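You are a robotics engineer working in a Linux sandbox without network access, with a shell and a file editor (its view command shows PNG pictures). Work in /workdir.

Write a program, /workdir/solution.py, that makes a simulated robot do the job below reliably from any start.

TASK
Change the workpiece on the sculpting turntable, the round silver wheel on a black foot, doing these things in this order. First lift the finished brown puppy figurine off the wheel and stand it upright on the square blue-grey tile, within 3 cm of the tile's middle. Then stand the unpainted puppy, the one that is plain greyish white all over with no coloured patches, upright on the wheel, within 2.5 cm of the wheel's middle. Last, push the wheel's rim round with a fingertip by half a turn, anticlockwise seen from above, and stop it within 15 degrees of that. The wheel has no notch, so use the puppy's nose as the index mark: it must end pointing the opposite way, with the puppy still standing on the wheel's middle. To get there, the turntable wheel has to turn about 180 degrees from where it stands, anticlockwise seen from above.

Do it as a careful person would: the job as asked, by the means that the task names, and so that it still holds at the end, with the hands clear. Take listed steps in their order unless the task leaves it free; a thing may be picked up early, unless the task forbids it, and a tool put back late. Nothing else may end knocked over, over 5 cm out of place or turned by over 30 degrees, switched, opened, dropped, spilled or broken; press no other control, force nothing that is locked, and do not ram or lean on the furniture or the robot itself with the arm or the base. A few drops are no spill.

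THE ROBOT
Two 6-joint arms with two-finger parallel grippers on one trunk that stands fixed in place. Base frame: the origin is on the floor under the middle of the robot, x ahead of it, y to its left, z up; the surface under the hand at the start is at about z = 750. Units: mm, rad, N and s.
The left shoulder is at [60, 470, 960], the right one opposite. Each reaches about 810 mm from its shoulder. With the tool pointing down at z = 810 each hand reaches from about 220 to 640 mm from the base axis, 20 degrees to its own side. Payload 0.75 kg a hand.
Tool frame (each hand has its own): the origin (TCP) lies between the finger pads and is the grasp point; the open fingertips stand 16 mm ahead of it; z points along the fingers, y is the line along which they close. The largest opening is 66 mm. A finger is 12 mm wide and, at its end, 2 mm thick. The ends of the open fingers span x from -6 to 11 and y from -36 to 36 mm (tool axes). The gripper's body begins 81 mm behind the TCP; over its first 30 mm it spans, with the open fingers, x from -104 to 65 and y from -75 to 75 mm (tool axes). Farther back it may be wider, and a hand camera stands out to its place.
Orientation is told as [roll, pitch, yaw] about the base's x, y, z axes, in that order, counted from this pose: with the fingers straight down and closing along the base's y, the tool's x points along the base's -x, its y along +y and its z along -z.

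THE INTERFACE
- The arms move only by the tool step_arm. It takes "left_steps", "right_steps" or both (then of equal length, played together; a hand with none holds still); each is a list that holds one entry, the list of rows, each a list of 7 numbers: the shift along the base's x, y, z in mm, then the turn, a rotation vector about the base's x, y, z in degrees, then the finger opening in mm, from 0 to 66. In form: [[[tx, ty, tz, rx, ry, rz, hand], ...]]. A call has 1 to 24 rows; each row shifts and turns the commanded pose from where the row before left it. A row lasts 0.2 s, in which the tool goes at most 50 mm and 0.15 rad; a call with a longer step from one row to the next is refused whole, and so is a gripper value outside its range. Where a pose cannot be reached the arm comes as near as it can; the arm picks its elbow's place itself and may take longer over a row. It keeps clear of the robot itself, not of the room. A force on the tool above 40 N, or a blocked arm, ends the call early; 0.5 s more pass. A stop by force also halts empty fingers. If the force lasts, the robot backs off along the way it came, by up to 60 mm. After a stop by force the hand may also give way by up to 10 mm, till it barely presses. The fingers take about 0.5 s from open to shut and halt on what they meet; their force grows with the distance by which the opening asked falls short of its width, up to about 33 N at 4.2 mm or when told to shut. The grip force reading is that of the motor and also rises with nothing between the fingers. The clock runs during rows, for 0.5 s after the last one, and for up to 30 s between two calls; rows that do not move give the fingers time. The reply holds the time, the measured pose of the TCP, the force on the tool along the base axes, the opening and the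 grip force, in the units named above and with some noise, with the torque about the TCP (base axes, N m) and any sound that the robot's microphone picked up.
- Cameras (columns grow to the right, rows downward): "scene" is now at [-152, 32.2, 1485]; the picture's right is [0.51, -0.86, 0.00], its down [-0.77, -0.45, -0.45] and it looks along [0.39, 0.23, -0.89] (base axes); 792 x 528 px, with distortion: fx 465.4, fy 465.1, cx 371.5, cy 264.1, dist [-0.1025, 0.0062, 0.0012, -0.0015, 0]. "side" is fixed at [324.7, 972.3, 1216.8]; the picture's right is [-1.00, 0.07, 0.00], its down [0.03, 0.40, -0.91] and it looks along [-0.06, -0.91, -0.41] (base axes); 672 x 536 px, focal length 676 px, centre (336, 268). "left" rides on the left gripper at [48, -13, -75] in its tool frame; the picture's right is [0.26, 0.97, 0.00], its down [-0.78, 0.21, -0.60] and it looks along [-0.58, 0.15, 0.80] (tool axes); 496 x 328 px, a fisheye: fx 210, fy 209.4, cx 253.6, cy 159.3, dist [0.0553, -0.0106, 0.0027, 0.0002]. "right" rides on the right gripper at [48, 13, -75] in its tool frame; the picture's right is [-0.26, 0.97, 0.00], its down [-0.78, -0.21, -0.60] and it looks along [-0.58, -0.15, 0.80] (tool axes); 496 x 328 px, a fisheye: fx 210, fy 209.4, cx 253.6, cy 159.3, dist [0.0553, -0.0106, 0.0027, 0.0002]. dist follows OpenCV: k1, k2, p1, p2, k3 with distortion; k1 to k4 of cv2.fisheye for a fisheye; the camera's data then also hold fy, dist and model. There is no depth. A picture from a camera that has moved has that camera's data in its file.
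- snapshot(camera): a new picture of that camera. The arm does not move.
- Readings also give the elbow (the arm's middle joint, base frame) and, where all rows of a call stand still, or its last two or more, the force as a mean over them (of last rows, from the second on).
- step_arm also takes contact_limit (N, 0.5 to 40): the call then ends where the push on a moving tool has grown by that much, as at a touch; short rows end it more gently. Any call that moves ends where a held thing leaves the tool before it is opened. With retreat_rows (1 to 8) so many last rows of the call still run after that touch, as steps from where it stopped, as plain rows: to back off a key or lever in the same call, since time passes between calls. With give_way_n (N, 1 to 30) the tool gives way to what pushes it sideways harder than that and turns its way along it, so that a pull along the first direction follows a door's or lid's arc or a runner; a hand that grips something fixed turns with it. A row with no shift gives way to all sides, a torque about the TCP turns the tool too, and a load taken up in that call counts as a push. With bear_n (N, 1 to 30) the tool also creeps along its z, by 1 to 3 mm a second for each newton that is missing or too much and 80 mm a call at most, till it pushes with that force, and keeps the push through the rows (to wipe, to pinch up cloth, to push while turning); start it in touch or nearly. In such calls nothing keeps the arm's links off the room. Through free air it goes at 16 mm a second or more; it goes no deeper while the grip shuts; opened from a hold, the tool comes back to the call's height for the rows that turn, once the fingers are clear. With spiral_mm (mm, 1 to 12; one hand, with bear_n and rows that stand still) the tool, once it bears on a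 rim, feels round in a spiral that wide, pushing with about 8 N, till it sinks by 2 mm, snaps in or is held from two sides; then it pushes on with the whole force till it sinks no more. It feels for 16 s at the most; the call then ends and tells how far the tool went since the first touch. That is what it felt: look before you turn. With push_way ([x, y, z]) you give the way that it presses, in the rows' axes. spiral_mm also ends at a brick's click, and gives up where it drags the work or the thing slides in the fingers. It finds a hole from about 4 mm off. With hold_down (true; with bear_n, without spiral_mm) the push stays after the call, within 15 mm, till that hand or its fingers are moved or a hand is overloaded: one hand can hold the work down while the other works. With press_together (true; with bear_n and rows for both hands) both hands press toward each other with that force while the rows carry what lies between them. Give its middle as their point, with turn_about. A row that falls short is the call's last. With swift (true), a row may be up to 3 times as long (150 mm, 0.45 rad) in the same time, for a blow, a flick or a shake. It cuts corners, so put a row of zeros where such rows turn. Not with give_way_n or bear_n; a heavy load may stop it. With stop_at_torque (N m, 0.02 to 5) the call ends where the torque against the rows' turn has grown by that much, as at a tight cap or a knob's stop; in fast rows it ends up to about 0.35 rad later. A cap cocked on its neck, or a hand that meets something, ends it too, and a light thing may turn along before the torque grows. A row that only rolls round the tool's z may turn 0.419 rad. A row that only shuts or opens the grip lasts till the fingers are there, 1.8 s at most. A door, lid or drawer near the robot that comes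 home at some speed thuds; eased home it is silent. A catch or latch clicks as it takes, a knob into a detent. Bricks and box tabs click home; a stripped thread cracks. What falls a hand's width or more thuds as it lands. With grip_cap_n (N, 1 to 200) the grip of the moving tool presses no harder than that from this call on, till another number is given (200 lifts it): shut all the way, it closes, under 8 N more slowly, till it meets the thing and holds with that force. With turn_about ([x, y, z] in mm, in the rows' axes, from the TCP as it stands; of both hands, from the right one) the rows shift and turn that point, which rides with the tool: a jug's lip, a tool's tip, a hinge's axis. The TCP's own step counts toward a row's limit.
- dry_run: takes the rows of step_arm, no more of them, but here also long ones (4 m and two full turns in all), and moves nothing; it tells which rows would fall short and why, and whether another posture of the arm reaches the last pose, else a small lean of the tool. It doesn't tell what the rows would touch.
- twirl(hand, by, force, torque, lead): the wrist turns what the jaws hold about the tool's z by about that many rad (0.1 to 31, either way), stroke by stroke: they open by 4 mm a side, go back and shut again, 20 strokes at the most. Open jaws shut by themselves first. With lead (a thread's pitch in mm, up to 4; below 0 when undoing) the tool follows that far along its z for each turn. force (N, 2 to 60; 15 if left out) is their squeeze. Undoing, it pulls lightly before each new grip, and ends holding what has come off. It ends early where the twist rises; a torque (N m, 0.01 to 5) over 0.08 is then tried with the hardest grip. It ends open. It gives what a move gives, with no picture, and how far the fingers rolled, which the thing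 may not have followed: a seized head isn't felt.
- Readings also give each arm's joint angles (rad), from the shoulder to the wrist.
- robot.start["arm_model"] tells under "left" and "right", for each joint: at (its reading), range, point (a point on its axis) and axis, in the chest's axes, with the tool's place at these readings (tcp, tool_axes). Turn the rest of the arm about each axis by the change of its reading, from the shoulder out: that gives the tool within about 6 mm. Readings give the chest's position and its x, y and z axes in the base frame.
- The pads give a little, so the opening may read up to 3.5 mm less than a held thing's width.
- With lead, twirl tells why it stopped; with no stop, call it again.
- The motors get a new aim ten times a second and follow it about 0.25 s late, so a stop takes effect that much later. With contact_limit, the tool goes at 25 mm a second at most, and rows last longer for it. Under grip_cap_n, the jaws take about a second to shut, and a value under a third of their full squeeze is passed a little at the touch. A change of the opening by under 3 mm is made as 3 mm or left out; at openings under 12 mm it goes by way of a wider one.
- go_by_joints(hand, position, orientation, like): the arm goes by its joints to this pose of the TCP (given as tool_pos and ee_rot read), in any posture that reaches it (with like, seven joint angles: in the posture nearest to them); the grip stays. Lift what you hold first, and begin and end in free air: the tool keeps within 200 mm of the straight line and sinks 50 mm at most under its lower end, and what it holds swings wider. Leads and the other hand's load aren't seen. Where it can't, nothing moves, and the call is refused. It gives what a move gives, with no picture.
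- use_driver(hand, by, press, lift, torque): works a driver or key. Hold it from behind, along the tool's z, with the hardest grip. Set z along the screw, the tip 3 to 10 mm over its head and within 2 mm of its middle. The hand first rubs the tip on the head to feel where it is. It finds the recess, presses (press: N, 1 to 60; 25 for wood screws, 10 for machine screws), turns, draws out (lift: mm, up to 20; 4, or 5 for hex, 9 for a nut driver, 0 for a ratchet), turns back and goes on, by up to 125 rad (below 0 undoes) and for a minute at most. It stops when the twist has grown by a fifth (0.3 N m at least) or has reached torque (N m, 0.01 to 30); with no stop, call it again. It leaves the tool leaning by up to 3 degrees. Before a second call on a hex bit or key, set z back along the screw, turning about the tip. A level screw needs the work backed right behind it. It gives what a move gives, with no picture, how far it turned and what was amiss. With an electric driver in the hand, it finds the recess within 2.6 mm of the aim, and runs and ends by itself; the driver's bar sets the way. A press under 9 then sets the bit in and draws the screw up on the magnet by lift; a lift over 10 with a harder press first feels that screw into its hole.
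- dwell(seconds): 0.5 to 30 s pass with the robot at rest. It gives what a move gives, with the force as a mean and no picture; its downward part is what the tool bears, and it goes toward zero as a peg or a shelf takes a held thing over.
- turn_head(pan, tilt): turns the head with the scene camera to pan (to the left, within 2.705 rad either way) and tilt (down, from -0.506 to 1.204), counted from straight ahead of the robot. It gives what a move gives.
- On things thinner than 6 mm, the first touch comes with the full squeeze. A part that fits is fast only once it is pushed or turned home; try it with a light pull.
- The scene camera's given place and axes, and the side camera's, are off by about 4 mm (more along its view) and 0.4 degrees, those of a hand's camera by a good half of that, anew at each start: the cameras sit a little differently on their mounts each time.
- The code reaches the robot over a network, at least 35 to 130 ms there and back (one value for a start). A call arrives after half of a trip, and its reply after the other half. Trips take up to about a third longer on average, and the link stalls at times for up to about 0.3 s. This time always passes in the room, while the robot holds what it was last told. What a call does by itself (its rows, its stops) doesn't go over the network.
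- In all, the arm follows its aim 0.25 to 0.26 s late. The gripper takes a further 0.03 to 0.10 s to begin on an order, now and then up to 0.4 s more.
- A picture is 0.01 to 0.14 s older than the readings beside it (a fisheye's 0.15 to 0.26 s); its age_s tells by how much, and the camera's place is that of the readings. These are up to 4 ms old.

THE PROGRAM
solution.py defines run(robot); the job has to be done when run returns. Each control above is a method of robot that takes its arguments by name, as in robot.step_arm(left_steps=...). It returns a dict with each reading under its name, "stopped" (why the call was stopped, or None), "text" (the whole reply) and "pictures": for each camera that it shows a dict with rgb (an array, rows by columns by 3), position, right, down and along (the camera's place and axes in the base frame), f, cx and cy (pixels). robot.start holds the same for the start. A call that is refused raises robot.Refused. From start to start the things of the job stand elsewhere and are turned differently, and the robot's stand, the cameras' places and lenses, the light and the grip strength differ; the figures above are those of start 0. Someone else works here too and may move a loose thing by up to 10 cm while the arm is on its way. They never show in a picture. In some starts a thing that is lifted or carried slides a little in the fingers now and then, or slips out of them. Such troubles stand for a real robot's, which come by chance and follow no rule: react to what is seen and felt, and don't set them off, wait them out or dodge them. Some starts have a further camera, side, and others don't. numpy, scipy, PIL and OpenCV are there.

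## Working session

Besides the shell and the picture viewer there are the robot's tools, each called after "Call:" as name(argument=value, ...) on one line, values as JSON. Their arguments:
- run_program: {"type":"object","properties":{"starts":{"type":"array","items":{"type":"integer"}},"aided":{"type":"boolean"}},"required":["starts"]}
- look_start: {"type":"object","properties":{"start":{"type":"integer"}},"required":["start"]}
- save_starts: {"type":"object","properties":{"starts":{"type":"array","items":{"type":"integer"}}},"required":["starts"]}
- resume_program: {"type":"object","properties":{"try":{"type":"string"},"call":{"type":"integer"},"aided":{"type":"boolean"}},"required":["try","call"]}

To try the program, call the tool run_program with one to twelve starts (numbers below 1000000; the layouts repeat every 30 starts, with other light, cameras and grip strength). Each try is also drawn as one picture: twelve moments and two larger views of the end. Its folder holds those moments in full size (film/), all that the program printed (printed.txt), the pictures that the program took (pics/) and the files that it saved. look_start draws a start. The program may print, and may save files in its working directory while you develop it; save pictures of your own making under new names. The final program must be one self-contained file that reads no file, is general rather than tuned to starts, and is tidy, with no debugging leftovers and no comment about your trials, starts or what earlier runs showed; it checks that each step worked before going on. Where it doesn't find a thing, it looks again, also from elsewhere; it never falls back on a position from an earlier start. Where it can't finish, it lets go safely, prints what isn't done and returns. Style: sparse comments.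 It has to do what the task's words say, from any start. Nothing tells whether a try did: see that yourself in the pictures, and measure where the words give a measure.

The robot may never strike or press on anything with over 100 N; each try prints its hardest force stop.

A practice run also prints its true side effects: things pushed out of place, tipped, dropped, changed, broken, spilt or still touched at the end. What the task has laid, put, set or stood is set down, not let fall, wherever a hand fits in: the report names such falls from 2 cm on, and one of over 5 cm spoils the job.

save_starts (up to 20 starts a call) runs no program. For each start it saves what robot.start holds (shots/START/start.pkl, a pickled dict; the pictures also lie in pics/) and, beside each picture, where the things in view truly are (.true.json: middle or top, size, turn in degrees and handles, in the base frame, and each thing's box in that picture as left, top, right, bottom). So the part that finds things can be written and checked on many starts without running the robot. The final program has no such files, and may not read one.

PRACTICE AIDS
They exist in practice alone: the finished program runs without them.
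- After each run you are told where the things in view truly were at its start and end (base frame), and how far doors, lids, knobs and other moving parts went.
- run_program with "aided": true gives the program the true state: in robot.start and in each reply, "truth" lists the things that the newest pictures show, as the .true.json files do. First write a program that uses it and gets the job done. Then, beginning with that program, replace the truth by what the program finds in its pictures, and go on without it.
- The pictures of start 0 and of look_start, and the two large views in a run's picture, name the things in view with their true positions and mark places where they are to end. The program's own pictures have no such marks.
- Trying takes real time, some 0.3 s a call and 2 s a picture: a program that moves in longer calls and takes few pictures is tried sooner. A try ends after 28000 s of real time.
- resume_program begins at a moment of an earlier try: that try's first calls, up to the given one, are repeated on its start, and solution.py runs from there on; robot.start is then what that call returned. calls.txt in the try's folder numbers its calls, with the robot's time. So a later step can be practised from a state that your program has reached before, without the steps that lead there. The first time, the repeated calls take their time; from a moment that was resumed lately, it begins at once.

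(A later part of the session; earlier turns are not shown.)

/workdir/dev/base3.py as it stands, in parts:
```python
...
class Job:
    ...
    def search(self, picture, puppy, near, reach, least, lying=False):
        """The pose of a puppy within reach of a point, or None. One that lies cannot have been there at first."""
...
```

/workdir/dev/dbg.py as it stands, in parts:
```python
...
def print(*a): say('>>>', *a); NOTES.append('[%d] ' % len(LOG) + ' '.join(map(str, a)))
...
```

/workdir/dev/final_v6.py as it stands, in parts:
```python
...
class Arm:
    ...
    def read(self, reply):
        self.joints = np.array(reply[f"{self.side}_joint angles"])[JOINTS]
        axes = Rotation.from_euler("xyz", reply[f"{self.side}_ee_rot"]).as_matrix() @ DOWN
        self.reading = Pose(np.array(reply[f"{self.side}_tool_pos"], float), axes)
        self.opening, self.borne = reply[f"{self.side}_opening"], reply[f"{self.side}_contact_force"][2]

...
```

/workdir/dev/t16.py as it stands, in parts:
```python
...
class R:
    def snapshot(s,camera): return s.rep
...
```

Call:
run_program(starts=[1013,2024,3035,4046,5057,6068,7079,8090,9101,10112,11125,12138], aided=false)

```text
start 1013: the program ran to its end; ended at 352 s after 214 calls; force stops 0; side effects: none; picture: runs/027_start1013/film.png
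truly, at the start (base frame, mm): brown puppy figurine middle [418.0, 50.0, 817.0], turned 90.0 degrees; grey work tile middle [330.0, 212.0, 753.0], turned 13.0 degrees; unpainted puppy figurine middle [298.0, -205.0, 776.0], turned -29.0 degrees; sculpting turntable top [420.0, 50.0, 791.0], turned 90.0 degrees; turntable wheel middle [420.0, 50.0, 786.0], turned to 0.0 degrees (shut 0.0, open 360.0); sculpting turntable middle [420.0, 50.0, 765.0], turned 90.0 degrees; steel tool cup middle [520.0, 405.0, 795.0], turned 90.0 degrees; clay berry pot middle [613.0, -28.0, 775.0], turned 170.0 degrees; black saucepan middle [755.0, 179.0, 817.0], turned -36.0 degrees; white tile middle [688.0, 222.0, 755.0], turned 93.0 degrees; checked drying tray middle [610.0, -40.0, 754.0], turned 90.0 degrees; crumpled tissue middle [632.0, 376.0, 760.0]; clay pebble pot middle [619.0, -84.0, 775.0], turned 130.0 degrees; clay flower pot middle [625.0, -140.0, 775.0], turned 90.0 degrees; white clay disc middle [648.0, 433.0, 754.0]
truly, at the end (base frame, mm): brown puppy figurine middle [335.0, 208.0, 782.0], turned 152.0 degrees; grey work tile middle [330.0, 212.0, 753.0], turned 13.0 degrees; unpainted puppy figurine middle [418.0, 47.0, 817.0], turned 61.0 degrees; sculpting turntable top [420.0, 50.0, 791.0], turned -88.0 degrees; turntable wheel middle [420.0, 50.0, 786.0], turned to 181.9 degrees (shut 0.0, open 360.0); steel tool cup middle [520.0, 405.0, 795.0], turned 90.0 degrees; patterned mug middle [520.0, 663.0, 797.0], turned 150.0 degrees; peach clay ball middle [612.0, 510.0, 765.0]; small wire coil middle [614.0, 508.0, 755.0], turned 90.0 degrees; crumpled tissue middle [632.0, 376.0, 760.0]; white clay disc middle [648.0, 433.0, 754.0]; red clay punch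 middle [628.0, 566.0, 763.0], turned 90.0 degrees; yellow clay punch middle [623.0, 578.0, 763.0], turned 90.0 degrees; small clear box middle [625.0, 572.0, 759.0], turned 125.0 degrees; short pink modelling tool middle [694.0, 512.0, 754.0], turned 96.0 degrees; yellow paint dish middle [695.0, -310.0, 756.0], turned 90.0 degrees
truly, parts that move: turntable wheel turns from 0 (shut) to 360 (open) degrees: 0 at the start, -0.3 to 181.9 on the way, 181.9 at the end
Looking again: the unpainted puppy is not where it was
Done.

start 2024: the program ran to its end; ended at 327 s after 203 calls; force stops 0; side effects: none; picture: runs/027_start2024/film.png
truly, at the start (base frame, mm): brown puppy figurine middle [368.0, 50.0, 817.0], turned 90.0 degrees; grey work tile middle [268.0, 280.0, 753.0], turned -74.0 degrees; unpainted puppy figurine middle [393.0, -214.0, 776.0], turned -65.0 degrees; sculpting turntable top [370.0, 50.0, 791.0], turned 90.0 degrees; turntable wheel middle [370.0, 50.0, 786.0], turned to 0.0 degrees (shut 0.0, open 360.0); sculpting turntable middle [370.0, 50.0, 765.0], turned 90.0 degrees; steel tool cup middle [470.0, 405.0, 795.0], turned 90.0 degrees; clay berry pot middle [563.0, -28.0, 775.0], turned 170.0 degrees; clay pebble pot middle [569.0, -84.0, 775.0], turned 130.0 degrees; black saucepan middle [705.0, 179.0, 817.0], turned -36.0 degrees; crumpled tissue middle [582.0, 376.0, 760.0]; checked drying tray middle [560.0, -40.0, 754.0], turned 90.0 degrees; clay flower pot middle [575.0, -140.0, 775.0], turned 90.0 degrees; white tile middle [638.0, 222.0, 755.0], turned 93.0 degrees; white clay disc middle [598.0, 433.0, 754.0]; peach clay ball middle [562.0, 510.0, 765.0]
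truly, at the end (base frame, mm): brown puppy figurine middle [266.0, 281.0, 782.0], turned 154.0 degrees; grey work tile middle [268.0, 280.0, 753.0], turned -74.0 degrees; unpainted puppy figurine middle [369.0, 48.0, 817.0], turned 61.0 degrees; sculpting turntable top [370.0, 49.0, 791.0], turned -89.0 degrees; turntable wheel middle [370.0, 49.0, 786.0], turned to 181.2 degrees (shut 0.0, open 360.0); steel tool cup middle [470.0, 405.0, 795.0], turned 90.0 degrees; peach clay ball middle [562.0, 510.0, 765.0]; small wire coil middle [564.0, 508.0, 755.0], turned 90.0 degrees; crumpled tissue middle [582.0, 376.0, 760.0]; patterned mug middle [470.0, 663.0, 797.0], turned 150.0 degrees; white clay disc middle [598.0, 433.0, 754.0]; short pink modelling tool middle [644.0, 512.0, 754.0], turned 96.0 degrees; long-nose pliers handle middle [624.0, 593.0, 755.0], turned to -0.0 degrees (shut 0.0, open 14.0); yellow paint dish middle [645.0, -310.0, 756.0], turned 90.0 degrees; white tile middle [638.0, 222.0, 755.0], turned 93.0 degrees; sculpting turntable middle [370.0, 49.0, 765.0], turned 90.0 degrees
truly, parts that move: turntable wheel turns from 0 (shut) to 360 (open) degrees: 0 at the start, 0 to 181.2 on the way, 181.2 at the end; long-nose pliers handle turns from 0 (shut) to 14 (open) degrees: -0 at the start, -0 to -0 on the way, -0 at the end
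Looking again: the unpainted puppy is not where it was
Done.

start 3035: the program ran to its end; ended at 292 s after 187 calls; force stops 0; side effects: none; picture: runs/027_start3035/film.png
truly, at the start (base frame, mm): brown puppy figurine middle [368.0, -50.0, 817.0], turned 90.0 degrees; grey work tile middle [305.0, 129.0, 753.0], turned -158.0 degrees; unpainted puppy figurine middle [275.0, -274.0, 776.0], turned 16.0 degrees; sculpting turntable top [370.0, -50.0, 791.0], turned 90.0 degrees; turntable wheel middle [370.0, -50.0, 786.0], turned to 0.0 degrees (shut 0.0, open 360.0); sculpting turntable middle [370.0, -50.0, 765.0], turned 90.0 degrees; steel tool cup middle [470.0, 305.0, 795.0], turned 90.0 degrees; clay berry pot middle [563.0, -128.0, 775.0], turned 170.0 degrees; clay pebble pot middle [569.0, -184.0, 775.0], turned 130.0 degrees; checked drying tray middle [560.0, -140.0, 754.0], turned 90.0 degrees; clay flower pot middle [575.0, -240.0, 775.0], turned 90.0 degrees; black saucepan middle [705.0, 79.0, 817.0], turned -36.0 degrees; white tile middle [638.0, 122.0, 755.0], turned 93.0 degrees; crumpled tissue middle [582.0, 276.0, 760.0]
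truly, at the end (base frame, mm): brown puppy figurine middle [301.0, 125.0, 782.0], turned -180.0 degrees; grey work tile middle [305.0, 129.0, 753.0], turned -158.0 degrees; unpainted puppy figurine middle [370.0, -50.0, 817.0], turned -123.0 degrees; sculpting turntable top [370.0, -50.0, 791.0], turned -93.0 degrees; turntable wheel middle [370.0, -50.0, 786.0], turned to 177.4 degrees (shut 0.0, open 360.0); steel tool cup middle [470.0, 305.0, 795.0], turned 90.0 degrees; patterned mug middle [470.0, 563.0, 797.0], turned 150.0 degrees; peach clay ball middle [562.0, 410.0, 765.0]; small wire coil middle [564.0, 408.0, 755.0], turned 90.0 degrees; yellow clay punch middle [573.0, 478.0, 763.0], turned 90.0 degrees; red clay punch middle [578.0, 466.0, 763.0], turned 90.0 degrees; small clear box middle [575.0, 472.0, 759.0], turned 125.0 degrees; white clay disc middle [598.0, 333.0, 754.0]; crumpled tissue middle [582.0, 276.0, 760.0]; clay flower pot middle [575.0, -240.0, 775.0], turned 90.0 degrees; long-nose pliers handle middle [624.0, 493.0, 755.0], turned to -0.0 degrees (shut 0.0, open 14.0)
truly, parts that move: turntable wheel turns from 0 (shut) to 360 (open) degrees: 0 at the start, -1.4 to 177.4 on the way, 177.4 at the end; long-nose pliers handle turns from 0 (shut) to 14 (open) degrees: -0 at the start, -0 to -0 on the way, -0 at the end
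Done.

start 4046: the program ran to its end; ended at 304 s after 186 calls; force stops 0; side effects: none; picture: runs/027_start4046/film.png
truly, at the start (base frame, mm): brown puppy figurine middle [368.0, -50.0, 817.0], turned 90.0 degrees; grey work tile middle [291.0, 231.0, 753.0], turned 22.0 degrees; unpainted puppy figurine middle [330.0, -298.0, 776.0], turned -178.0 degrees; sculpting turntable top [370.0, -50.0, 791.0], turned 90.0 degrees; turntable wheel middle [370.0, -50.0, 786.0], turned to 0.0 degrees (shut 0.0, open 360.0); sculpting turntable middle [370.0, -50.0, 765.0], turned 90.0 degrees; steel tool cup middle [470.0, 305.0, 795.0], turned 90.0 degrees; clay berry pot middle [563.0, -128.0, 775.0], turned 170.0 degrees; clay pebble pot middle [569.0, -184.0, 775.0], turned 130.0 degrees; checked drying tray middle [560.0, -140.0, 754.0], turned 90.0 degrees; clay flower pot middle [575.0, -240.0, 775.0], turned 90.0 degrees
truly, at the end (base frame, mm): brown puppy figurine middle [290.0, 237.0, 782.0], turned 47.0 degrees; grey work tile middle [291.0, 231.0, 753.0], turned 22.0 degrees; unpainted puppy figurine middle [372.0, -52.0, 817.0], turned 62.0 degrees; sculpting turntable top [370.0, -50.0, 791.0], turned -90.0 degrees; turntable wheel middle [370.0, -50.0, 786.0], turned to 179.8 degrees (shut 0.0, open 360.0); steel tool cup middle [470.0, 305.0, 795.0], turned 90.0 degrees; patterned mug middle [470.0, 563.0, 797.0], turned 150.0 degrees; peach clay ball middle [562.0, 410.0, 765.0]; small wire coil middle [564.0, 408.0, 755.0], turned 90.0 degrees; yellow clay punch middle [573.0, 478.0, 763.0], turned 90.0 degrees; red clay punch middle [578.0, 466.0, 763.0], turned 90.0 degrees; small clear box middle [575.0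, 472.0, 759.0], turned 125.0 degrees; clay flower pot middle [575.0, -240.0, 775.0], turned 90.0 degrees; white clay disc middle [598.0, 333.0, 754.0]; crumpled tissue middle [582.0, 276.0, 760.0]; yellow paint dish middle [645.0, -410.0, 756.0], turned 90.0 degrees
truly, parts that move: turntable wheel turns from 0 (shut) to 360 (open) degrees: 0 at the start, -2 to 179.8 on the way, 179.8 at the end; long-nose pliers handle turns from 0 (shut) to 14 (open) degrees: -0 at the start, -0 to -0 on the way, -0 at the end
Done.

start 5057: the program ran to its end; ended at 301 s after 186 calls; force stops 0; side effects: none; picture: runs/027_start5057/film.png
truly, at the start (base frame, mm): brown puppy figurine middle [368.0, 0.0, 817.0], turned 90.0 degrees; grey work tile middle [426.0, 169.0, 753.0], turned 105.0 degrees; unpainted puppy figurine middle [398.0, -232.0, 776.0], turned -119.0 degrees; sculpting turntable top [370.0, 0.0, 791.0], turned 90.0 degrees; turntable wheel middle [370.0, 0.0, 786.0], turned to 0.0 degrees (shut 0.0, open 360.0); steel tool cup middle [470.0, 355.0, 795.0], turned 90.0 degrees; sculpting turntable middle [370.0, 0.0, 765.0], turned 90.0 degrees; crumpled tissue middle [582.0, 326.0, 760.0]; black saucepan middle [705.0, 129.0, 817.0], turned -36.0 degrees; white tile middle [638.0, 172.0, 755.0], turned 93.0 degrees; clay pebble pot middle [569.0, -134.0, 775.0], turned 130.0 degrees; clay flower pot middle [575.0, -190.0, 775.0], turned 90.0 degrees; clay berry pot middle [563.0, -78.0, 775.0], turned 170.0 degrees; checked drying tray middle [560.0, -90.0, 754.0], turned 90.0 degrees; white clay disc middle [598.0, 383.0, 754.0]; peach clay ball middle [562.0, 460.0, 765.0]
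truly, at the end (base frame, mm): brown puppy figurine middle [429.0, 167.0, 782.0], turned 135.0 degrees; grey work tile middle [426.0, 169.0, 753.0], turned 105.0 degrees; unpainted puppy figurine middle [370.0, -1.0, 817.0], turned 51.0 degrees; sculpting turntable top [370.0, 0.0, 791.0], turned -84.0 degrees; turntable wheel middle [370.0, 0.0, 786.0], turned to 186.1 degrees (shut 0.0, open 360.0); steel tool cup middle [470.0, 355.0, 795.0], turned 90.0 degrees; patterned mug middle [470.0, 613.0, 797.0], turned 150.0 degrees; peach clay ball middle [562.0, 460.0, 765.0]; small wire coil middle [564.0, 458.0, 755.0], turned 90.0 degrees; yellow clay punch middle [573.0, 528.0, 763.0], turned 90.0 degrees; red clay punch middle [578.0, 516.0, 763.0], turned 90.0 degrees; small clear box middle [575.0, 522.0, 759.0], turned 125.0 degrees; crumpled tissue middle [582.0, 326.0, 760.0]; white clay disc middle [598.0, 383.0, 754.0]; yellow paint dish middle [645.0, -360.0, 756.0], turned 90.0 degrees; clay flower pot middle [575.0, -190.0, 775.0], turned 90.0 degrees
truly, parts that move: turntable wheel turns from 0 (shut) to 360 (open) degrees: 0 at the start, -1.5 to 186.1 on the way, 186.1 at the end; long-nose pliers handle turns from 0 (shut) to 14 (open) degrees: -0 at the start, -0 to -0 on the way, -0 at the end
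Done.

start 6068: the program ran to its end; ended at 305 s after 190 calls; force stops 0; side effects: none; picture: runs/027_start6068/film.png
truly, at the start (base frame, mm): brown puppy figurine middle [368.0, -50.0, 817.0], turned 90.0 degrees; grey work tile middle [309.0, 126.0, 753.0], turned -91.0 degrees; unpainted puppy figurine middle [337.0, -280.0, 776.0], turned -72.0 degrees; sculpting turntable top [370.0, -50.0, 791.0], turned 90.0 degrees; turntable wheel middle [370.0, -50.0, 786.0], turned to 0.0 degrees (shut 0.0, open 360.0); sculpting turntable middle [370.0, -50.0, 765.0], turned 90.0 degrees; steel tool cup middle [470.0, 305.0, 795.0], turned 90.0 degrees; crumpled tissue middle [582.0, 276.0, 760.0]; black saucepan middle [705.0, 79.0, 817.0], turned -36.0 degrees; white tile middle [638.0, 122.0, 755.0], turned 93.0 degrees; clay berry pot middle [563.0, -128.0, 775.0], turned 170.0 degrees; clay pebble pot middle [569.0, -184.0, 775.0], turned 130.0 degrees; clay flower pot middle [575.0, -240.0, 775.0], turned 90.0 degrees; checked drying tray middle [560.0, -140.0, 754.0], turned 90.0 degrees; white clay disc middle [598.0, 333.0, 754.0]; peach clay ball middle [562.0, 411.0, 765.0]
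truly, at the end (base frame, mm): brown puppy figurine middle [305.0, 123.0, 782.0], turned -180.0 degrees; grey work tile middle [309.0, 126.0, 753.0], turned -91.0 degrees; unpainted puppy figurine middle [370.0, -51.0, 817.0], turned 47.0 degrees; sculpting turntable top [370.0, -50.0, 791.0], turned -89.0 degrees; turntable wheel middle [370.0, -50.0, 786.0], turned to 181.2 degrees (shut 0.0, open 360.0); steel tool cup middle [470.0, 305.0, 795.0], turned 90.0 degrees; patterned mug middle [470.0, 564.0, 797.0], turned 150.0 degrees; peach clay ball middle [562.0, 411.0, 765.0]; small wire coil middle [564.0, 408.0, 755.0], turned 90.0 degrees; yellow clay punch middle [572.0, 478.0, 763.0], turned 90.0 degrees; red clay punch middle [577.0, 466.0, 763.0], turned 90.0 degrees; small clear box middle [575.0, 472.0, 759.0], turned 125.0 degrees; white clay disc middle [598.0, 333.0, 754.0]; clay flower pot middle [575.0, -240.0, 775.0], turned 90.0 degrees; crumpled tissue middle [582.0, 276.0, 760.0]; long-nose pliers handle middle [624.0, 494.0, 755.0], turned to -0.0 degrees (shut 0.0, open 14.0)
truly, parts that move: turntable wheel turns from 0 (shut) to 360 (open) degrees: 0 at the start, -0.9 to 181.2 on the way, 181.2 at the end; long-nose pliers handle turns from 0 (shut) to 14 (open) degrees: -0 at the start, -0 to -0 on the way, -0 at the end
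Done.

start 7079: the program ran to its end; ended at 296 s after 185 calls; force stops 0; side effects: none; picture: runs/027_start7079/film.png
truly, at the start (base frame, mm): brown puppy figurine middle [368.0, 0.0, 817.0], turned 90.0 degrees; grey work tile middle [287.0, 280.0, 753.0], turned -118.0 degrees; unpainted puppy figurine middle [396.0, -236.0, 776.0], turned -89.0 degrees; sculpting turntable top [370.0, 0.0, 791.0], turned 90.0 degrees; turntable wheel middle [370.0, 0.0, 786.0], turned to 0.0 degrees (shut 0.0, open 360.0); sculpting turntable middle [370.0, 0.0, 765.0], turned 90.0 degrees; steel tool cup middle [470.0, 355.0, 795.0], turned 90.0 degrees; black saucepan middle [705.0, 129.0, 817.0], turned -36.0 degrees; crumpled tissue middle [582.0, 326.0, 760.0]; clay berry pot middle [563.0, -78.0, 775.0], turned 170.0 degrees; white tile middle [638.0, 172.0, 755.0], turned 93.0 degrees; checked drying tray middle [560.0, -90.0, 754.0], turned 90.0 degrees; clay pebble pot middle [569.0, -134.0, 775.0], turned 130.0 degrees; clay flower pot middle [575.0, -190.0, 775.0], turned 90.0 degrees; white clay disc middle [598.0, 383.0, 754.0]
truly, at the end (base frame, mm): brown puppy figurine middle [290.0, 280.0, 782.0], turned 45.0 degrees; grey work tile middle [287.0, 280.0, 753.0], turned -118.0 degrees; unpainted puppy figurine middle [369.0, -4.0, 817.0], turned 64.0 degrees; sculpting turntable top [370.0, 0.0, 791.0], turned -99.0 degrees; turntable wheel middle [370.0, 0.0, 786.0], turned to 171.1 degrees (shut 0.0, open 360.0); steel tool cup middle [470.0, 355.0, 795.0], turned 90.0 degrees; patterned mug middle [470.0, 614.0, 797.0], turned 150.0 degrees; peach clay ball middle [562.0, 461.0, 765.0]; small wire coil middle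 [564.0, 458.0, 755.0], turned 90.0 degrees; yellow clay punch middle [572.0, 528.0, 763.0], turned 90.0 degrees; red clay punch middle [577.0, 516.0, 763.0], turned 90.0 degrees; small clear box middle [575.0, 522.0, 759.0], turned 125.0 degrees; crumpled tissue middle [582.0, 326.0, 760.0]; white clay disc middle [598.0, 383.0, 754.0]; short pink modelling tool middle [644.0, 462.0, 754.0], turned 96.0 degrees; long-nose pliers handle middle [624.0, 544.0, 755.0], turned to -0.0 degrees (shut 0.0, open 14.0)
truly, parts that move: turntable wheel turns from 0 (shut) to 360 (open) degrees: 0 at the start, -10.3 to 171.1 on the way, 171.1 at the end; long-nose pliers handle turns from 0 (shut) to 14 (open) degrees: -0 at the start, -0 to -0 on the way, -0 at the end
Done.

start 8090: the program ran to its end; ended at 334 s after 204 calls; force stops 0; side effects: none; picture: runs/027_start8090/film.png
truly, at the start (base frame, mm): brown puppy figurine middle [418.0, -50.0, 817.0], turned 90.0 degrees; grey work tile middle [353.0, 191.0, 753.0], turned -163.0 degrees; unpainted puppy figurine middle [285.0, -232.0, 776.0], turned -41.0 degrees; sculpting turntable top [420.0, -50.0, 791.0], turned 90.0 degrees; turntable wheel middle [420.0, -50.0, 786.0], turned to 0.0 degrees (shut 0.0, open 360.0); sculpting turntable middle [420.0, -50.0, 765.0], turned 90.0 degrees; steel tool cup middle [520.0, 305.0, 795.0], turned 90.0 degrees; crumpled tissue middle [632.0, 276.0, 760.0]; white tile middle [688.0, 122.0, 755.0], turned 93.0 degrees; black saucepan middle [755.0, 79.0, 817.0], turned -36.0 degrees
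truly, at the end (base frame, mm): brown puppy figurine middle [353.0, 189.0, 782.0], turned -166.0 degrees; grey work tile middle [353.0, 191.0, 753.0], turned -163.0 degrees; unpainted puppy figurine middle [421.0, -50.0, 817.0], turned 47.0 degrees; sculpting turntable top [420.0, -50.0, 791.0], turned -89.0 degrees; turntable wheel middle [420.0, -50.0, 786.0], turned to 181.0 degrees (shut 0.0, open 360.0); steel tool cup middle [520.0, 305.0, 795.0], turned 90.0 degrees; patterned mug middle [520.0, 563.0, 797.0], turned 150.0 degrees; peach clay ball middle [612.0, 410.0, 765.0]; small wire coil middle [614.0, 408.0, 755.0], turned 90.0 degrees; yellow clay punch middle [623.0, 478.0, 763.0], turned 90.0 degrees; red clay punch middle [628.0, 466.0, 763.0], turned 90.0 degrees; small clear box middle [625.0, 472.0, 759.0], turned 125.0 degrees; white clay disc middle [648.0, 333.0, 754.0]; crumpled tissue middle [632.0, 276.0, 760.0]; clay flower pot middle [625.0, -240.0, 775.0], turned 90.0 degrees; long-nose pliers handle middle [674.0, 493.0, 755.0], turned to -0.0 degrees (shut 0.0, open 14.0)
truly, parts that move: turntable wheel turns from 0 (shut) to 360 (open) degrees: 0 at the start, -1.1 to 181 on the way, 181 at the end; long-nose pliers handle turns from 0 (shut) to 14 (open) degrees: -0 at the start, -0 to -0 on the way, -0 at the end
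Looking again: the unpainted puppy is not where it was
Done.

start 9101: the program ran to its end; ended at 330 s after 207 calls; force stops 0; side effects: none; picture: runs/027_start9101/film.png
truly, at the start (base frame, mm): brown puppy figurine middle [368.0, 50.0, 817.0], turned 90.0 degrees; grey work tile middle [301.0, 342.0, 753.0], turned 43.0 degrees; unpainted puppy figurine middle [389.0, -74.0, 776.0], turned 68.0 degrees; sculpting turntable top [370.0, 50.0, 791.0], turned 90.0 degrees; turntable wheel middle [370.0, 50.0, 786.0], turned to 0.0 degrees (shut 0.0, open 360.0); sculpting turntable middle [370.0, 50.0, 765.0], turned 90.0 degrees; clay berry pot middle [563.0, -28.0, 775.0], turned 170.0 degrees; clay pebble pot middle [569.0, -84.0, 775.0], turned 130.0 degrees; checked drying tray middle [560.0, -40.0, 754.0], turned 90.0 degrees; clay flower pot middle [575.0, -140.0, 775.0], turned 90.0 degrees; steel tool cup middle [470.0, 405.0, 795.0], turned 90.0 degrees; crumpled tissue middle [582.0, 376.0, 760.0]; black saucepan middle [705.0, 179.0, 817.0], turned -36.0 degrees; white tile middle [638.0, 222.0, 755.0], turned 93.0 degrees; pink paint dish middle [645.0, -235.0, 756.0], turned 90.0 degrees
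truly, at the end (base frame, mm): brown puppy figurine middle [300.0, 343.0, 782.0], turned 163.0 degrees; grey work tile middle [301.0, 342.0, 753.0], turned 43.0 degrees; unpainted puppy figurine middle [367.0, 48.0, 817.0], turned -122.0 degrees; sculpting turntable top [370.0, 50.0, 791.0], turned -89.0 degrees; turntable wheel middle [370.0, 50.0, 786.0], turned to 181.3 degrees (shut 0.0, open 360.0); steel tool cup middle [470.0, 405.0, 795.0], turned 90.0 degrees; peach clay ball middle [562.0, 510.0, 765.0]; small wire coil middle [564.0, 508.0, 755.0], turned 90.0 degrees; patterned mug middle [470.0, 663.0, 797.0], turned 150.0 degrees; crumpled tissue middle [582.0, 376.0, 760.0]; white clay disc middle [598.0, 433.0, 754.0]; short pink modelling tool middle [644.0, 512.0, 754.0], turned 96.0 degrees; long-nose pliers handle middle [624.0, 593.0, 755.0], turned to -0.0 degrees (shut 0.0, open 14.0); yellow paint dish middle [645.0, -310.0, 756.0], turned 90.0 degrees; white tile middle [638.0, 222.0, 755.0], turned 93.0 degrees; orange plastic scraper middle [691.0, 368.0, 759.0], turned -167.0 degrees
truly, parts that move: turntable wheel turns from 0 (shut) to 360 (open) degrees: 0 at the start, 0 to 181.3 on the way, 181.3 at the end; long-nose pliers handle turns from 0 (shut) to 14 (open) degrees: -0 at the start, -0 to -0 on the way, -0 at the end
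Looking again: the brown puppy is not where it was
Done.

start 10112: the program ran to its end; ended at 292 s after 188 calls; force stops 0; side effects: none; picture: runs/027_start10112/film.png
truly, at the start (base frame, mm): brown puppy figurine middle [368.0, -50.0, 817.0], turned 90.0 degrees; grey work tile middle [272.0, 140.0, 753.0], turned 39.0 degrees; unpainted puppy figurine middle [435.0, -236.0, 776.0], turned -170.0 degrees; sculpting turntable top [370.0, -50.0, 791.0], turned 90.0 degrees; turntable wheel middle [370.0, -50.0, 786.0], turned to 0.0 degrees (shut 0.0, open 360.0); steel tool cup middle [470.0, 305.0, 795.0], turned 90.0 degrees; clay flower pot middle [575.0, -240.0, 775.0], turned 90.0 degrees; sculpting turntable middle [370.0, -50.0, 765.0], turned 90.0 degrees; clay pebble pot middle [569.0, -184.0, 775.0], turned 130.0 degrees; clay berry pot middle [563.0, -128.0, 775.0], turned 170.0 degrees; checked drying tray middle [560.0, -140.0, 754.0], turned 90.0 degrees; crumpled tissue middle [582.0, 276.0, 760.0]; pink paint dish middle [645.0, -335.0, 756.0], turned 90.0 degrees; black saucepan middle [705.0, 79.0, 817.0], turned -36.0 degrees; white tile middle [638.0, 122.0, 755.0], turned 93.0 degrees; yellow paint dish middle [645.0, -410.0, 756.0], turned 90.0 degrees
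truly, at the end (base frame, mm): brown puppy figurine middle [273.0, 140.0, 782.0], turned 60.0 degrees; grey work tile middle [272.0, 140.0, 753.0], turned 39.0 degrees; unpainted puppy figurine middle [372.0, -49.0, 817.0], turned 47.0 degrees; sculpting turntable top [370.0, -50.0, 791.0], turned -88.0 degrees; turntable wheel middle [370.0, -50.0, 786.0], turned to 182.5 degrees (shut 0.0, open 360.0); steel tool cup middle [470.0, 305.0, 795.0], turned 90.0 degrees; patterned mug middle [470.0, 563.0, 797.0], turned 150.0 degrees; peach clay ball middle [562.0, 410.0, 765.0]; small wire coil middle [564.0, 408.0, 755.0], turned 90.0 degrees; yellow clay punch middle [573.0, 478.0, 763.0], turned 90.0 degrees; red clay punch middle [578.0, 466.0, 763.0], turned 90.0 degrees; small clear box middle [575.0, 472.0, 759.0], turned 125.0 degrees; white clay disc middle [598.0, 333.0, 754.0]; crumpled tissue middle [582.0, 276.0, 760.0]; long-nose pliers handle middle [624.0, 493.0, 755.0], turned to -0.0 degrees (shut 0.0, open 14.0); clay flower pot middle [575.0, -240.0, 775.0], turned 90.0 degrees
truly, parts that move: turntable wheel turns from 0 (shut) to 360 (open) degrees: 0 at the start, 0 to 182.5 on the way, 182.5 at the end; long-nose pliers handle turns from 0 (shut) to 14 (open) degrees: -0 at the start, -0 to -0 on the way, -0 at the end
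Done.

start 11125: the program ran to its end; ended at 293 s after 182 calls; force stops 0; side effects: none; picture: runs/027_start11125/film.png
truly, at the start (base frame, mm): brown puppy figurine middle [368.0, 50.0, 817.0], turned 90.0 degrees; grey work tile middle [358.0, 217.0, 753.0], turned -171.0 degrees; unpainted puppy figurine middle [301.0, -181.0, 776.0], turned -112.0 degrees; sculpting turntable top [370.0, 50.0, 791.0], turned 90.0 degrees; turntable wheel middle [370.0, 50.0, 786.0], turned to 0.0 degrees (shut 0.0, open 360.0); steel tool cup middle [470.0, 405.0, 795.0], turned 90.0 degrees; sculpting turntable middle [370.0, 50.0, 765.0], turned 90.0 degrees; crumpled tissue middle [582.0, 376.0, 760.0]; black saucepan middle [705.0, 179.0, 817.0], turned -36.0 degrees; white tile middle [638.0, 222.0, 755.0], turned 93.0 degrees; white clay disc middle [598.0, 433.0, 754.0]; clay berry pot middle [563.0, -28.0, 775.0], turned 170.0 degrees; clay pebble pot middle [569.0, -84.0, 775.0], turned 130.0 degrees; checked drying tray middle [560.0, -40.0, 754.0], turned 90.0 degrees; clay flower pot middle [575.0, -140.0, 775.0], turned 90.0 degrees; peach clay ball middle [562.0, 511.0, 765.0]
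truly, at the end (base frame, mm): brown puppy figurine middle [360.0, 217.0, 782.0], turned 135.0 degrees; grey work tile middle [358.0, 217.0, 753.0], turned -171.0 degrees; unpainted puppy figurine middle [370.0, 49.0, 817.0], turned 60.0 degrees; sculpting turntable top [370.0, 50.0, 791.0], turned -90.0 degrees; turntable wheel middle [370.0, 50.0, 786.0], turned to 179.7 degrees (shut 0.0, open 360.0); steel tool cup middle [470.0, 405.0, 795.0], turned 90.0 degrees; peach clay ball middle [562.0, 511.0, 765.0]; crumpled tissue middle [582.0, 376.0, 760.0]; small wire coil middle [564.0, 508.0, 755.0], turned 90.0 degrees; patterned mug middle [470.0, 664.0, 797.0], turned 150.0 degrees; white clay disc middle [598.0, 433.0, 754.0]; short pink modelling tool middle [644.0, 512.0, 754.0], turned 96.0 degrees; yellow paint dish middle [645.0, -310.0, 756.0], turned 90.0 degrees; long-nose pliers handle middle [624.0, 594.0, 755.0], turned to -0.0 degrees (shut 0.0, open 14.0); white tile middle [638.0, 222.0, 755.0], turned 93.0 degrees; sculpting turntable middle [370.0, 50.0, 765.0], turned 90.0 degrees
truly, parts that move: turntable wheel turns from 0 (shut) to 360 (open) degrees: 0 at the start, -0.7 to 180.2 on the way, 179.7 at the end; long-nose pliers handle turns from 0 (shut) to 14 (open) degrees: -0 at the start, -0 to -0 on the way, -0 at the end
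Done.

start 12138: the program ran to its end; ended at 310 s after 196 calls; force stops 0; side effects: none; picture: runs/027_start12138/film.png
truly, at the start (base frame, mm): brown puppy figurine middle [418.0, 50.0, 817.0], turned 90.0 degrees; grey work tile middle [490.0, 244.0, 753.0], turned 58.0 degrees; unpainted puppy figurine middle [313.0, -114.0, 776.0], turned 44.0 degrees; sculpting turntable top [420.0, 50.0, 791.0], turned 90.0 degrees; turntable wheel middle [420.0, 50.0, 786.0], turned to 0.0 degrees (shut 0.0, open 360.0); sculpting turntable middle [420.0, 50.0, 765.0], turned 90.0 degrees; clay berry pot middle [613.0, -28.0, 775.0], turned 170.0 degrees; clay pebble pot middle [619.0, -84.0, 775.0], turned 130.0 degrees; checked drying tray middle [610.0, -40.0, 754.0], turned 90.0 degrees; steel tool cup middle [520.0, 405.0, 795.0], turned 90.0 degrees; clay flower pot middle [625.0, -140.0, 775.0], turned 90.0 degrees; crumpled tissue middle [632.0, 376.0, 760.0]; black saucepan middle [755.0, 179.0, 817.0], turned -36.0 degrees; white tile middle [688.0, 222.0, 755.0], turned 93.0 degrees
truly, at the end (base frame, mm): brown puppy figurine middle [485.0, 246.0, 782.0], turned 134.0 degrees; grey work tile middle [490.0, 244.0, 753.0], turned 58.0 degrees; unpainted puppy figurine middle [419.0, 49.0, 817.0], turned 33.0 degrees; sculpting turntable top [420.0, 49.0, 791.0], turned -91.0 degrees; turntable wheel middle [420.0, 49.0, 786.0], turned to 179.4 degrees (shut 0.0, open 360.0); steel tool cup middle [520.0, 405.0, 795.0], turned 90.0 degrees; patterned mug middle [520.0, 663.0, 797.0], turned 150.0 degrees; peach clay ball middle [612.0, 510.0, 765.0]; small wire coil middle [614.0, 508.0, 755.0], turned 90.0 degrees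; crumpled tissue middle [632.0, 376.0, 760.0]; white clay disc middle [648.0, 433.0, 754.0]; short pink modelling tool middle [694.0, 512.0, 754.0], turned 96.0 degrees; sculpting turntable middle [420.0, 49.0, 765.0], turned 90.0 degrees
truly, parts that move: turntable wheel turns from 0 (shut) to 360 (open) degrees: 0 at the start, -3.4 to 179.4 on the way, 179.4 at the end
Done.
```

View /workdir/runs/027_start7079/film.png

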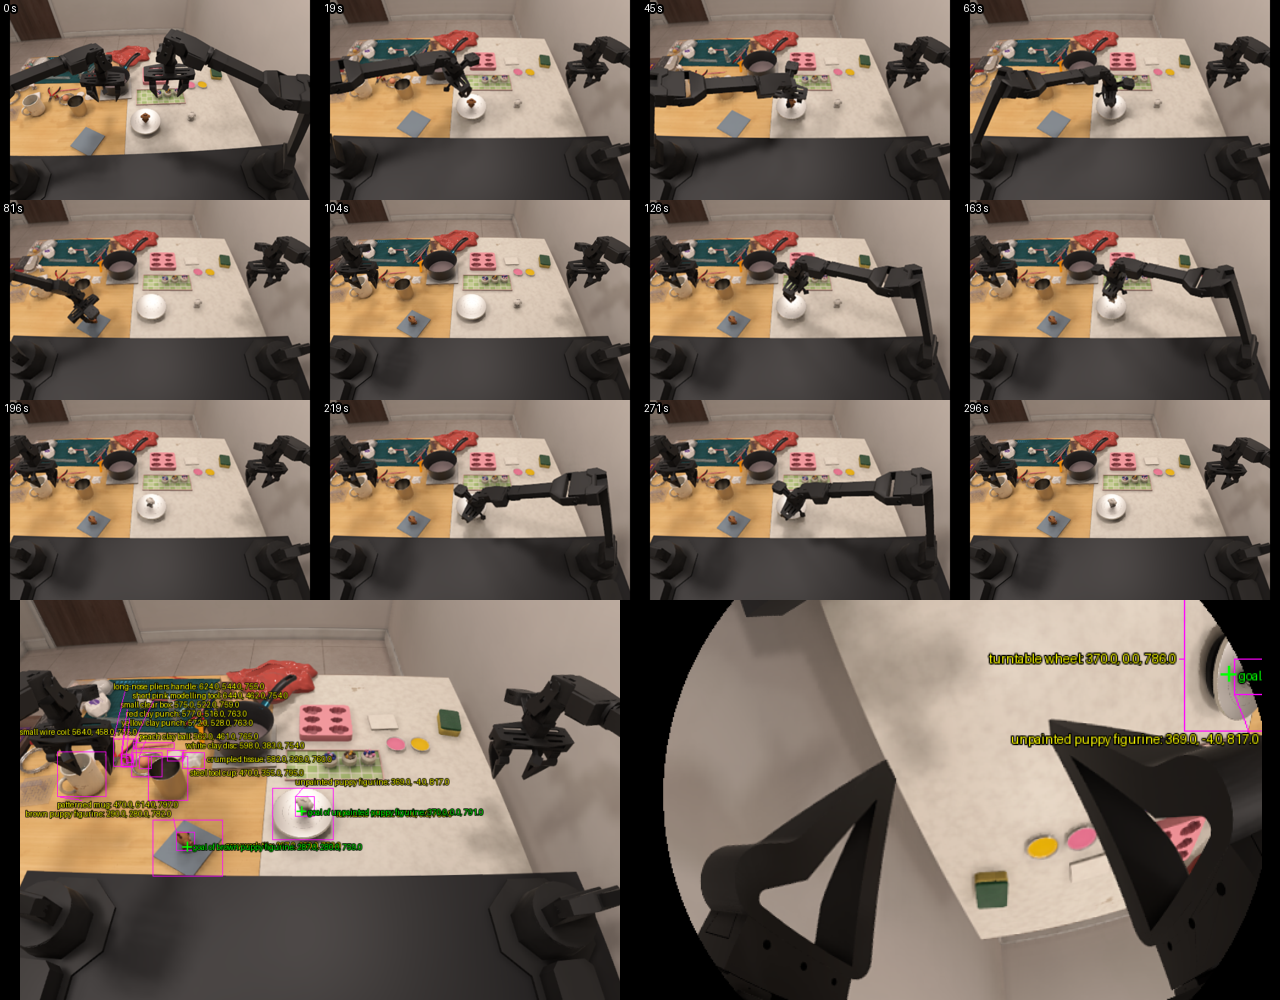

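```bash
cd /workdir/runs/027_start7079; ls; sed -n '100,104p' calls.txt | cut -c1-200; grep -nE "snapshot|turn_head" calls.txt | awk -F: '{print $1}' | tr '\n' ' '; echo; grep -n turn_head calls.txt | cut -c1-60
```

```text
calls.txt
film
film.png
pics
printed.txt
solution.py
100 164.4 s snapshot
101 166.0 s step_arm
102 166.1 s snapshot
103 168.2 s step_arm
104 169.3 s step_arm
3 4 6 9 12 15 19 21 24 28 30 34 38 41 43 46 63 64 67 70 73 75 79 81 83 87 90 93 97 100 102 123 124 127 146 165 182 184 185 
3:3 9.1 s turn_head
63:63 103.7 s turn_head
123:123 196.8 s turn_head
184:184 295.8 s turn_head
```

```bash
cd /workdir/dev; cat > ../solution.py <<'EOF'
def run(robot):
    r = robot.snapshot(camera="scene")
    print([t['now'] for t in r.get('truth', []) if 'now' in t and 'wheel' in t['name']])
EOF
sed -n '102,123p' ../runs/027_start7079/calls.txt | tr '\n' ';'
```

```text
102 166.1 s snapshot;103 168.2 s step_arm;104 169.3 s step_arm;105 170.5 s step_arm;106 171.7 s step_arm;107 172.9 s step_arm;108 174.1 s step_arm;109 175.2 s step_arm;110 176.4 s step_arm;111 177.6 s step_arm;112 178.8 s step_arm;113 179.9 s step_arm;114 181.1 s step_arm;115 182.3 s step_arm;116 183.6 s step_arm;117 184.8 s step_arm;118 186.2 s step_arm;119 187.6 s step_arm;120 189.3 s step_arm;121 190.7 s step_arm;122 195.7 s step_arm;123 196.8 s turn_head;
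```

Call:
resume_program(try="027_start7079", call=102, aided=true)

```text
start 7079: the program ran to its end; ended at 166 s after 1 calls; force stops 0; side effects: blank puppy is still touched; picture: runs/028_start7079/film.png
truly, at the start (base frame, mm): brown puppy figurine middle [368.0, 0.0, 817.0], turned 90.0 degrees; grey work tile middle [287.0, 280.0, 753.0], turned -118.0 degrees; unpainted puppy figurine middle [396.0, -236.0, 776.0], turned -89.0 degrees; sculpting turntable top [370.0, 0.0, 791.0], turned 90.0 degrees; turntable wheel middle [370.0, 0.0, 786.0], turned to 0.0 degrees (shut 0.0, open 360.0); sculpting turntable middle [370.0, 0.0, 765.0], turned 90.0 degrees; steel tool cup middle [470.0, 355.0, 795.0], turned 90.0 degrees; black saucepan middle [705.0, 129.0, 817.0], turned -36.0 degrees; crumpled tissue middle [582.0, 326.0, 760.0]; clay berry pot middle [563.0, -78.0, 775.0], turned 170.0 degrees; white tile middle [638.0, 172.0, 755.0], turned 93.0 degrees; checked drying tray middle [560.0, -90.0, 754.0], turned 90.0 degrees; clay pebble pot middle [569.0, -134.0, 775.0], turned 130.0 degrees; clay flower pot middle [575.0, -190.0, 775.0], turned 90.0 degrees; white clay disc middle [598.0, 383.0, 754.0]
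truly, at the end (base frame, mm): brown puppy figurine middle [290.0, 280.0, 782.0], turned 45.0 degrees; grey work tile middle [287.0, 280.0, 753.0], turned -118.0 degrees; unpainted puppy figurine middle [370.0, 4.0, 839.0], turned -118.0 degrees; sculpting turntable top [370.0, 0.0, 791.0], turned 85.0 degrees; turntable wheel middle [370.0, 0.0, 786.0], turned to -4.8 degrees (shut 0.0, open 360.0); sculpting turntable middle [370.0, 0.0, 765.0], turned 90.0 degrees; clay berry pot middle [563.0, -78.0, 775.0], turned 170.0 degrees; checked drying tray middle [560.0, -90.0, 754.0], turned 90.0 degrees; clay pebble pot middle [569.0, -134.0, 775.0], turned 130.0 degrees; steel tool cup middle [470.0, 355.0, 795.0], turned 90.0 degrees; clay flower pot middle [575.0, -190.0, 775.0], turned 90.0 degrees; patterned mug middle [470.0, 614.0, 797.0], turned 150.0 degrees; peach clay ball middle [562.0, 461.0, 765.0]; white tile middle [638.0, 172.0, 755.0], turned 93.0 degrees; black saucepan middle [705.0, 129.0, 817.0], turned -36.0 degrees; small wire coil middle [564.0, 458.0, 755.0], turned 90.0 degrees
truly, parts that move: turntable wheel turns from 0 (shut) to 360 (open) degrees: 0 at the start, -5.9 to 0 on the way, -4.8 at the end; long-nose pliers handle turns from 0 (shut) to 14 (open) degrees: -0 at the start, -0 to -0 on the way, -0 at the end
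[-4.8]
```

```bash
cd /workdir/dev; cp final_v6.py ../solution.py; cat > t44.py <<'EOF'
import glob,re,numpy as np
B=[];W=[]
for f in sorted(glob.glob('/workdir/runs/0[12]*/debug.txt')):
    run=int(f.split('/')[3][:3])
    if run<14 or run==22: continue
    spin=0;plan=None;cur=None
    Ls=open(f).read().split('\n')
    if any('DROP' in l.upper() for l in Ls): continue
    for l in Ls:
        m=re.search(r'\] plan (\w+) \[.*\] yaw (-?\d+) lean (-?\d+)',l)
        if m: plan=m.groups()
        m=re.search(r'picked head \[(.*?)\] open ([\d.]+) true \[(.*?)\] tilt (\d+).*dh ([-\d.]+).*spin ([-\d.]+)',l)
        if m: cur=dict(z=eval(m[3])[2],head=np.array(m[1].split(),float),op=float(m[2]),tilt=int(m[4]),dh=float(m[5]),s0=spin,s1=float(m[6]),plan=plan)
        m=re.search(r'hold (\w) .* tilt (\d+) err',l)
        if m and cur: cur['who']=m[1]; cur['ht']=int(m[2])
        m=re.search(r'\] touch .*spin ([-\d.]+)',l)
        if m and cur: cur['s2']=float(m[1])
        m=re.search(r'\] set .*spin ([-\d.]+)',l)
        if m and cur and 's2' in cur and 'who' in cur:
            cur['s3']=spin=float(m[1]); cur['f']=f.split('/')[3]
            if cur['who']=='b' and cur['z']>800: B.append(cur)
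            if cur['who']=='u' and cur['z']<800: W.append(cur)
            cur=None
print(len(B),len(W))
for lo,hi in ((-50,7),(7,12),(12,22),(22,32),(32,50)):
    v=[c for c in B if lo<int(c['plan'][2])<=hi]
    print('brown lean',lo,hi,len(v),'spin',np.round(sorted(c['s2']-c['s0'] for c in v),1).tolist(),'tilt %.1f'%np.mean([c['tilt'] for c in v] or [0]))
for side in('left','right'):
  for sg in (1,-1):
    v=[c for c in B if c['plan'][0]==side and np.sign(int(c['plan'][1]))==sg]
    if v: print(side,sg,len(v),'rms %.1f'%np.sqrt(np.mean([(c['s2']-c['s0'])**2 for c in v])))
for lo,hi in ((-9,-2.5),(-2.5,-1.5),(-1.5,9)):
    v=[c for c in B if lo<c['head'][2]<=hi]; print('head z',lo,hi,len(v),'rms %.1f'%np.sqrt(np.mean([(c['s2']-c['s0'])**2 for c in v] or [0])),'tilt %.1f'%np.mean([c['tilt'] for c in v] or [0]))
for lo,hi in ((-9,-.7),(-.7,.7),(.7,9)):
    v=[c for c in B if lo<c['head'][1]<=hi]; print('head y',lo,hi,len(v),'rms %.1f'%np.sqrt(np.mean([(c['s2']-c['s0'])**2 for c in v] or [0])),'tilt %.1f'%np.mean([c['tilt'] for c in v] or [0]))
for t in range(6):
    v=[c for c in W if c['ht']==t]
    if v: print('white tilt',t,len(v),'sink',np.round(sorted(c['s2']-c['s1'] for c in v),1).tolist(),'letgo rms %.1f'%np.sqrt(np.mean([(c['s3']-c['s2'])**2 for c in v])))
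print('all rms brown %.1f white %.1f'%(np.sqrt(np.mean([(c['s2']-c['s0'])**2 for c in B])),np.sqrt(np.mean([(c['s3']-c['s1'])**2 for c in W]))))
EOF
python t44.py
```

```text
50 49
brown lean -50 7 12 spin [-1.2, -0.9, -0.9, -0.7, -0.1, -0.0, -0.0, 0.4, 0.4, 1.0, 1.4, 5.3] tilt 2.0
brown lean 7 12 13 spin [-5.3, -3.8, -2.4, -0.9, -0.3, -0.3, -0.1, -0.1, 0.4, 0.6, 0.9, 1.9, 3.2] tilt 1.8
brown lean 12 22 14 spin [-2.0, -1.9, -1.2, -1.0, -0.8, -0.3, -0.0, -0.0, -0.0, 0.1, 0.3, 0.5, 0.7, 0.8] tilt 0.4
brown lean 22 32 7 spin [-1.5, -0.4, -0.1, -0.1, 0.0, -0.0, 0.2] tilt 0.4
brown lean 32 50 4 spin [-0.4, -0.0, 0.0, 0.3] tilt 0.2
left -1 45 rms 1.6
right 1 5 rms 0.4
head z -9 -2.5 12 rms 2.3 tilt 2.8
head z -2.5 -1.5 20 rms 0.8 tilt 0.7
head z -1.5 9 18 rms 1.5 tilt 0.6
head y -9 -0.7 6 rms 2.2 tilt 1.3
head y -0.7 0.7 32 rms 0.9 tilt 0.8
head y 0.7 9 12 rms 2.2 tilt 1.9
white tilt 0 4 sink [0.0, 0.2, 0.6, 0.7] letgo rms 0.6
white tilt 1 26 sink [-1.4, -1.4, -0.9, -0.6, -0.5, -0.4, -0.3, -0.2, -0.2, 0.0, 0.0, 0.0, 0.0, 0.1, 0.4, 0.5, 0.5, 0.7, 0.9, 1.0, 1.1, 1.7, 1.7, 1.9, 2.1, 2.9] letgo rms 0.9
white tilt 2 14 sink [-2.3, -1.3, -0.9, -0.6, -0.4, -0.1, 0.0, 0.0, 0.0, 0.3, 0.4, 0.5, 1.5, 2.3] letgo rms 1.5
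white tilt 3 3 sink [-0.9, -0.8, 0.0] letgo rms 1.1
white tilt 4 2 sink [0.3, 0.7] letgo rms 3.0
all rms brown 1.5 white 1.6
```

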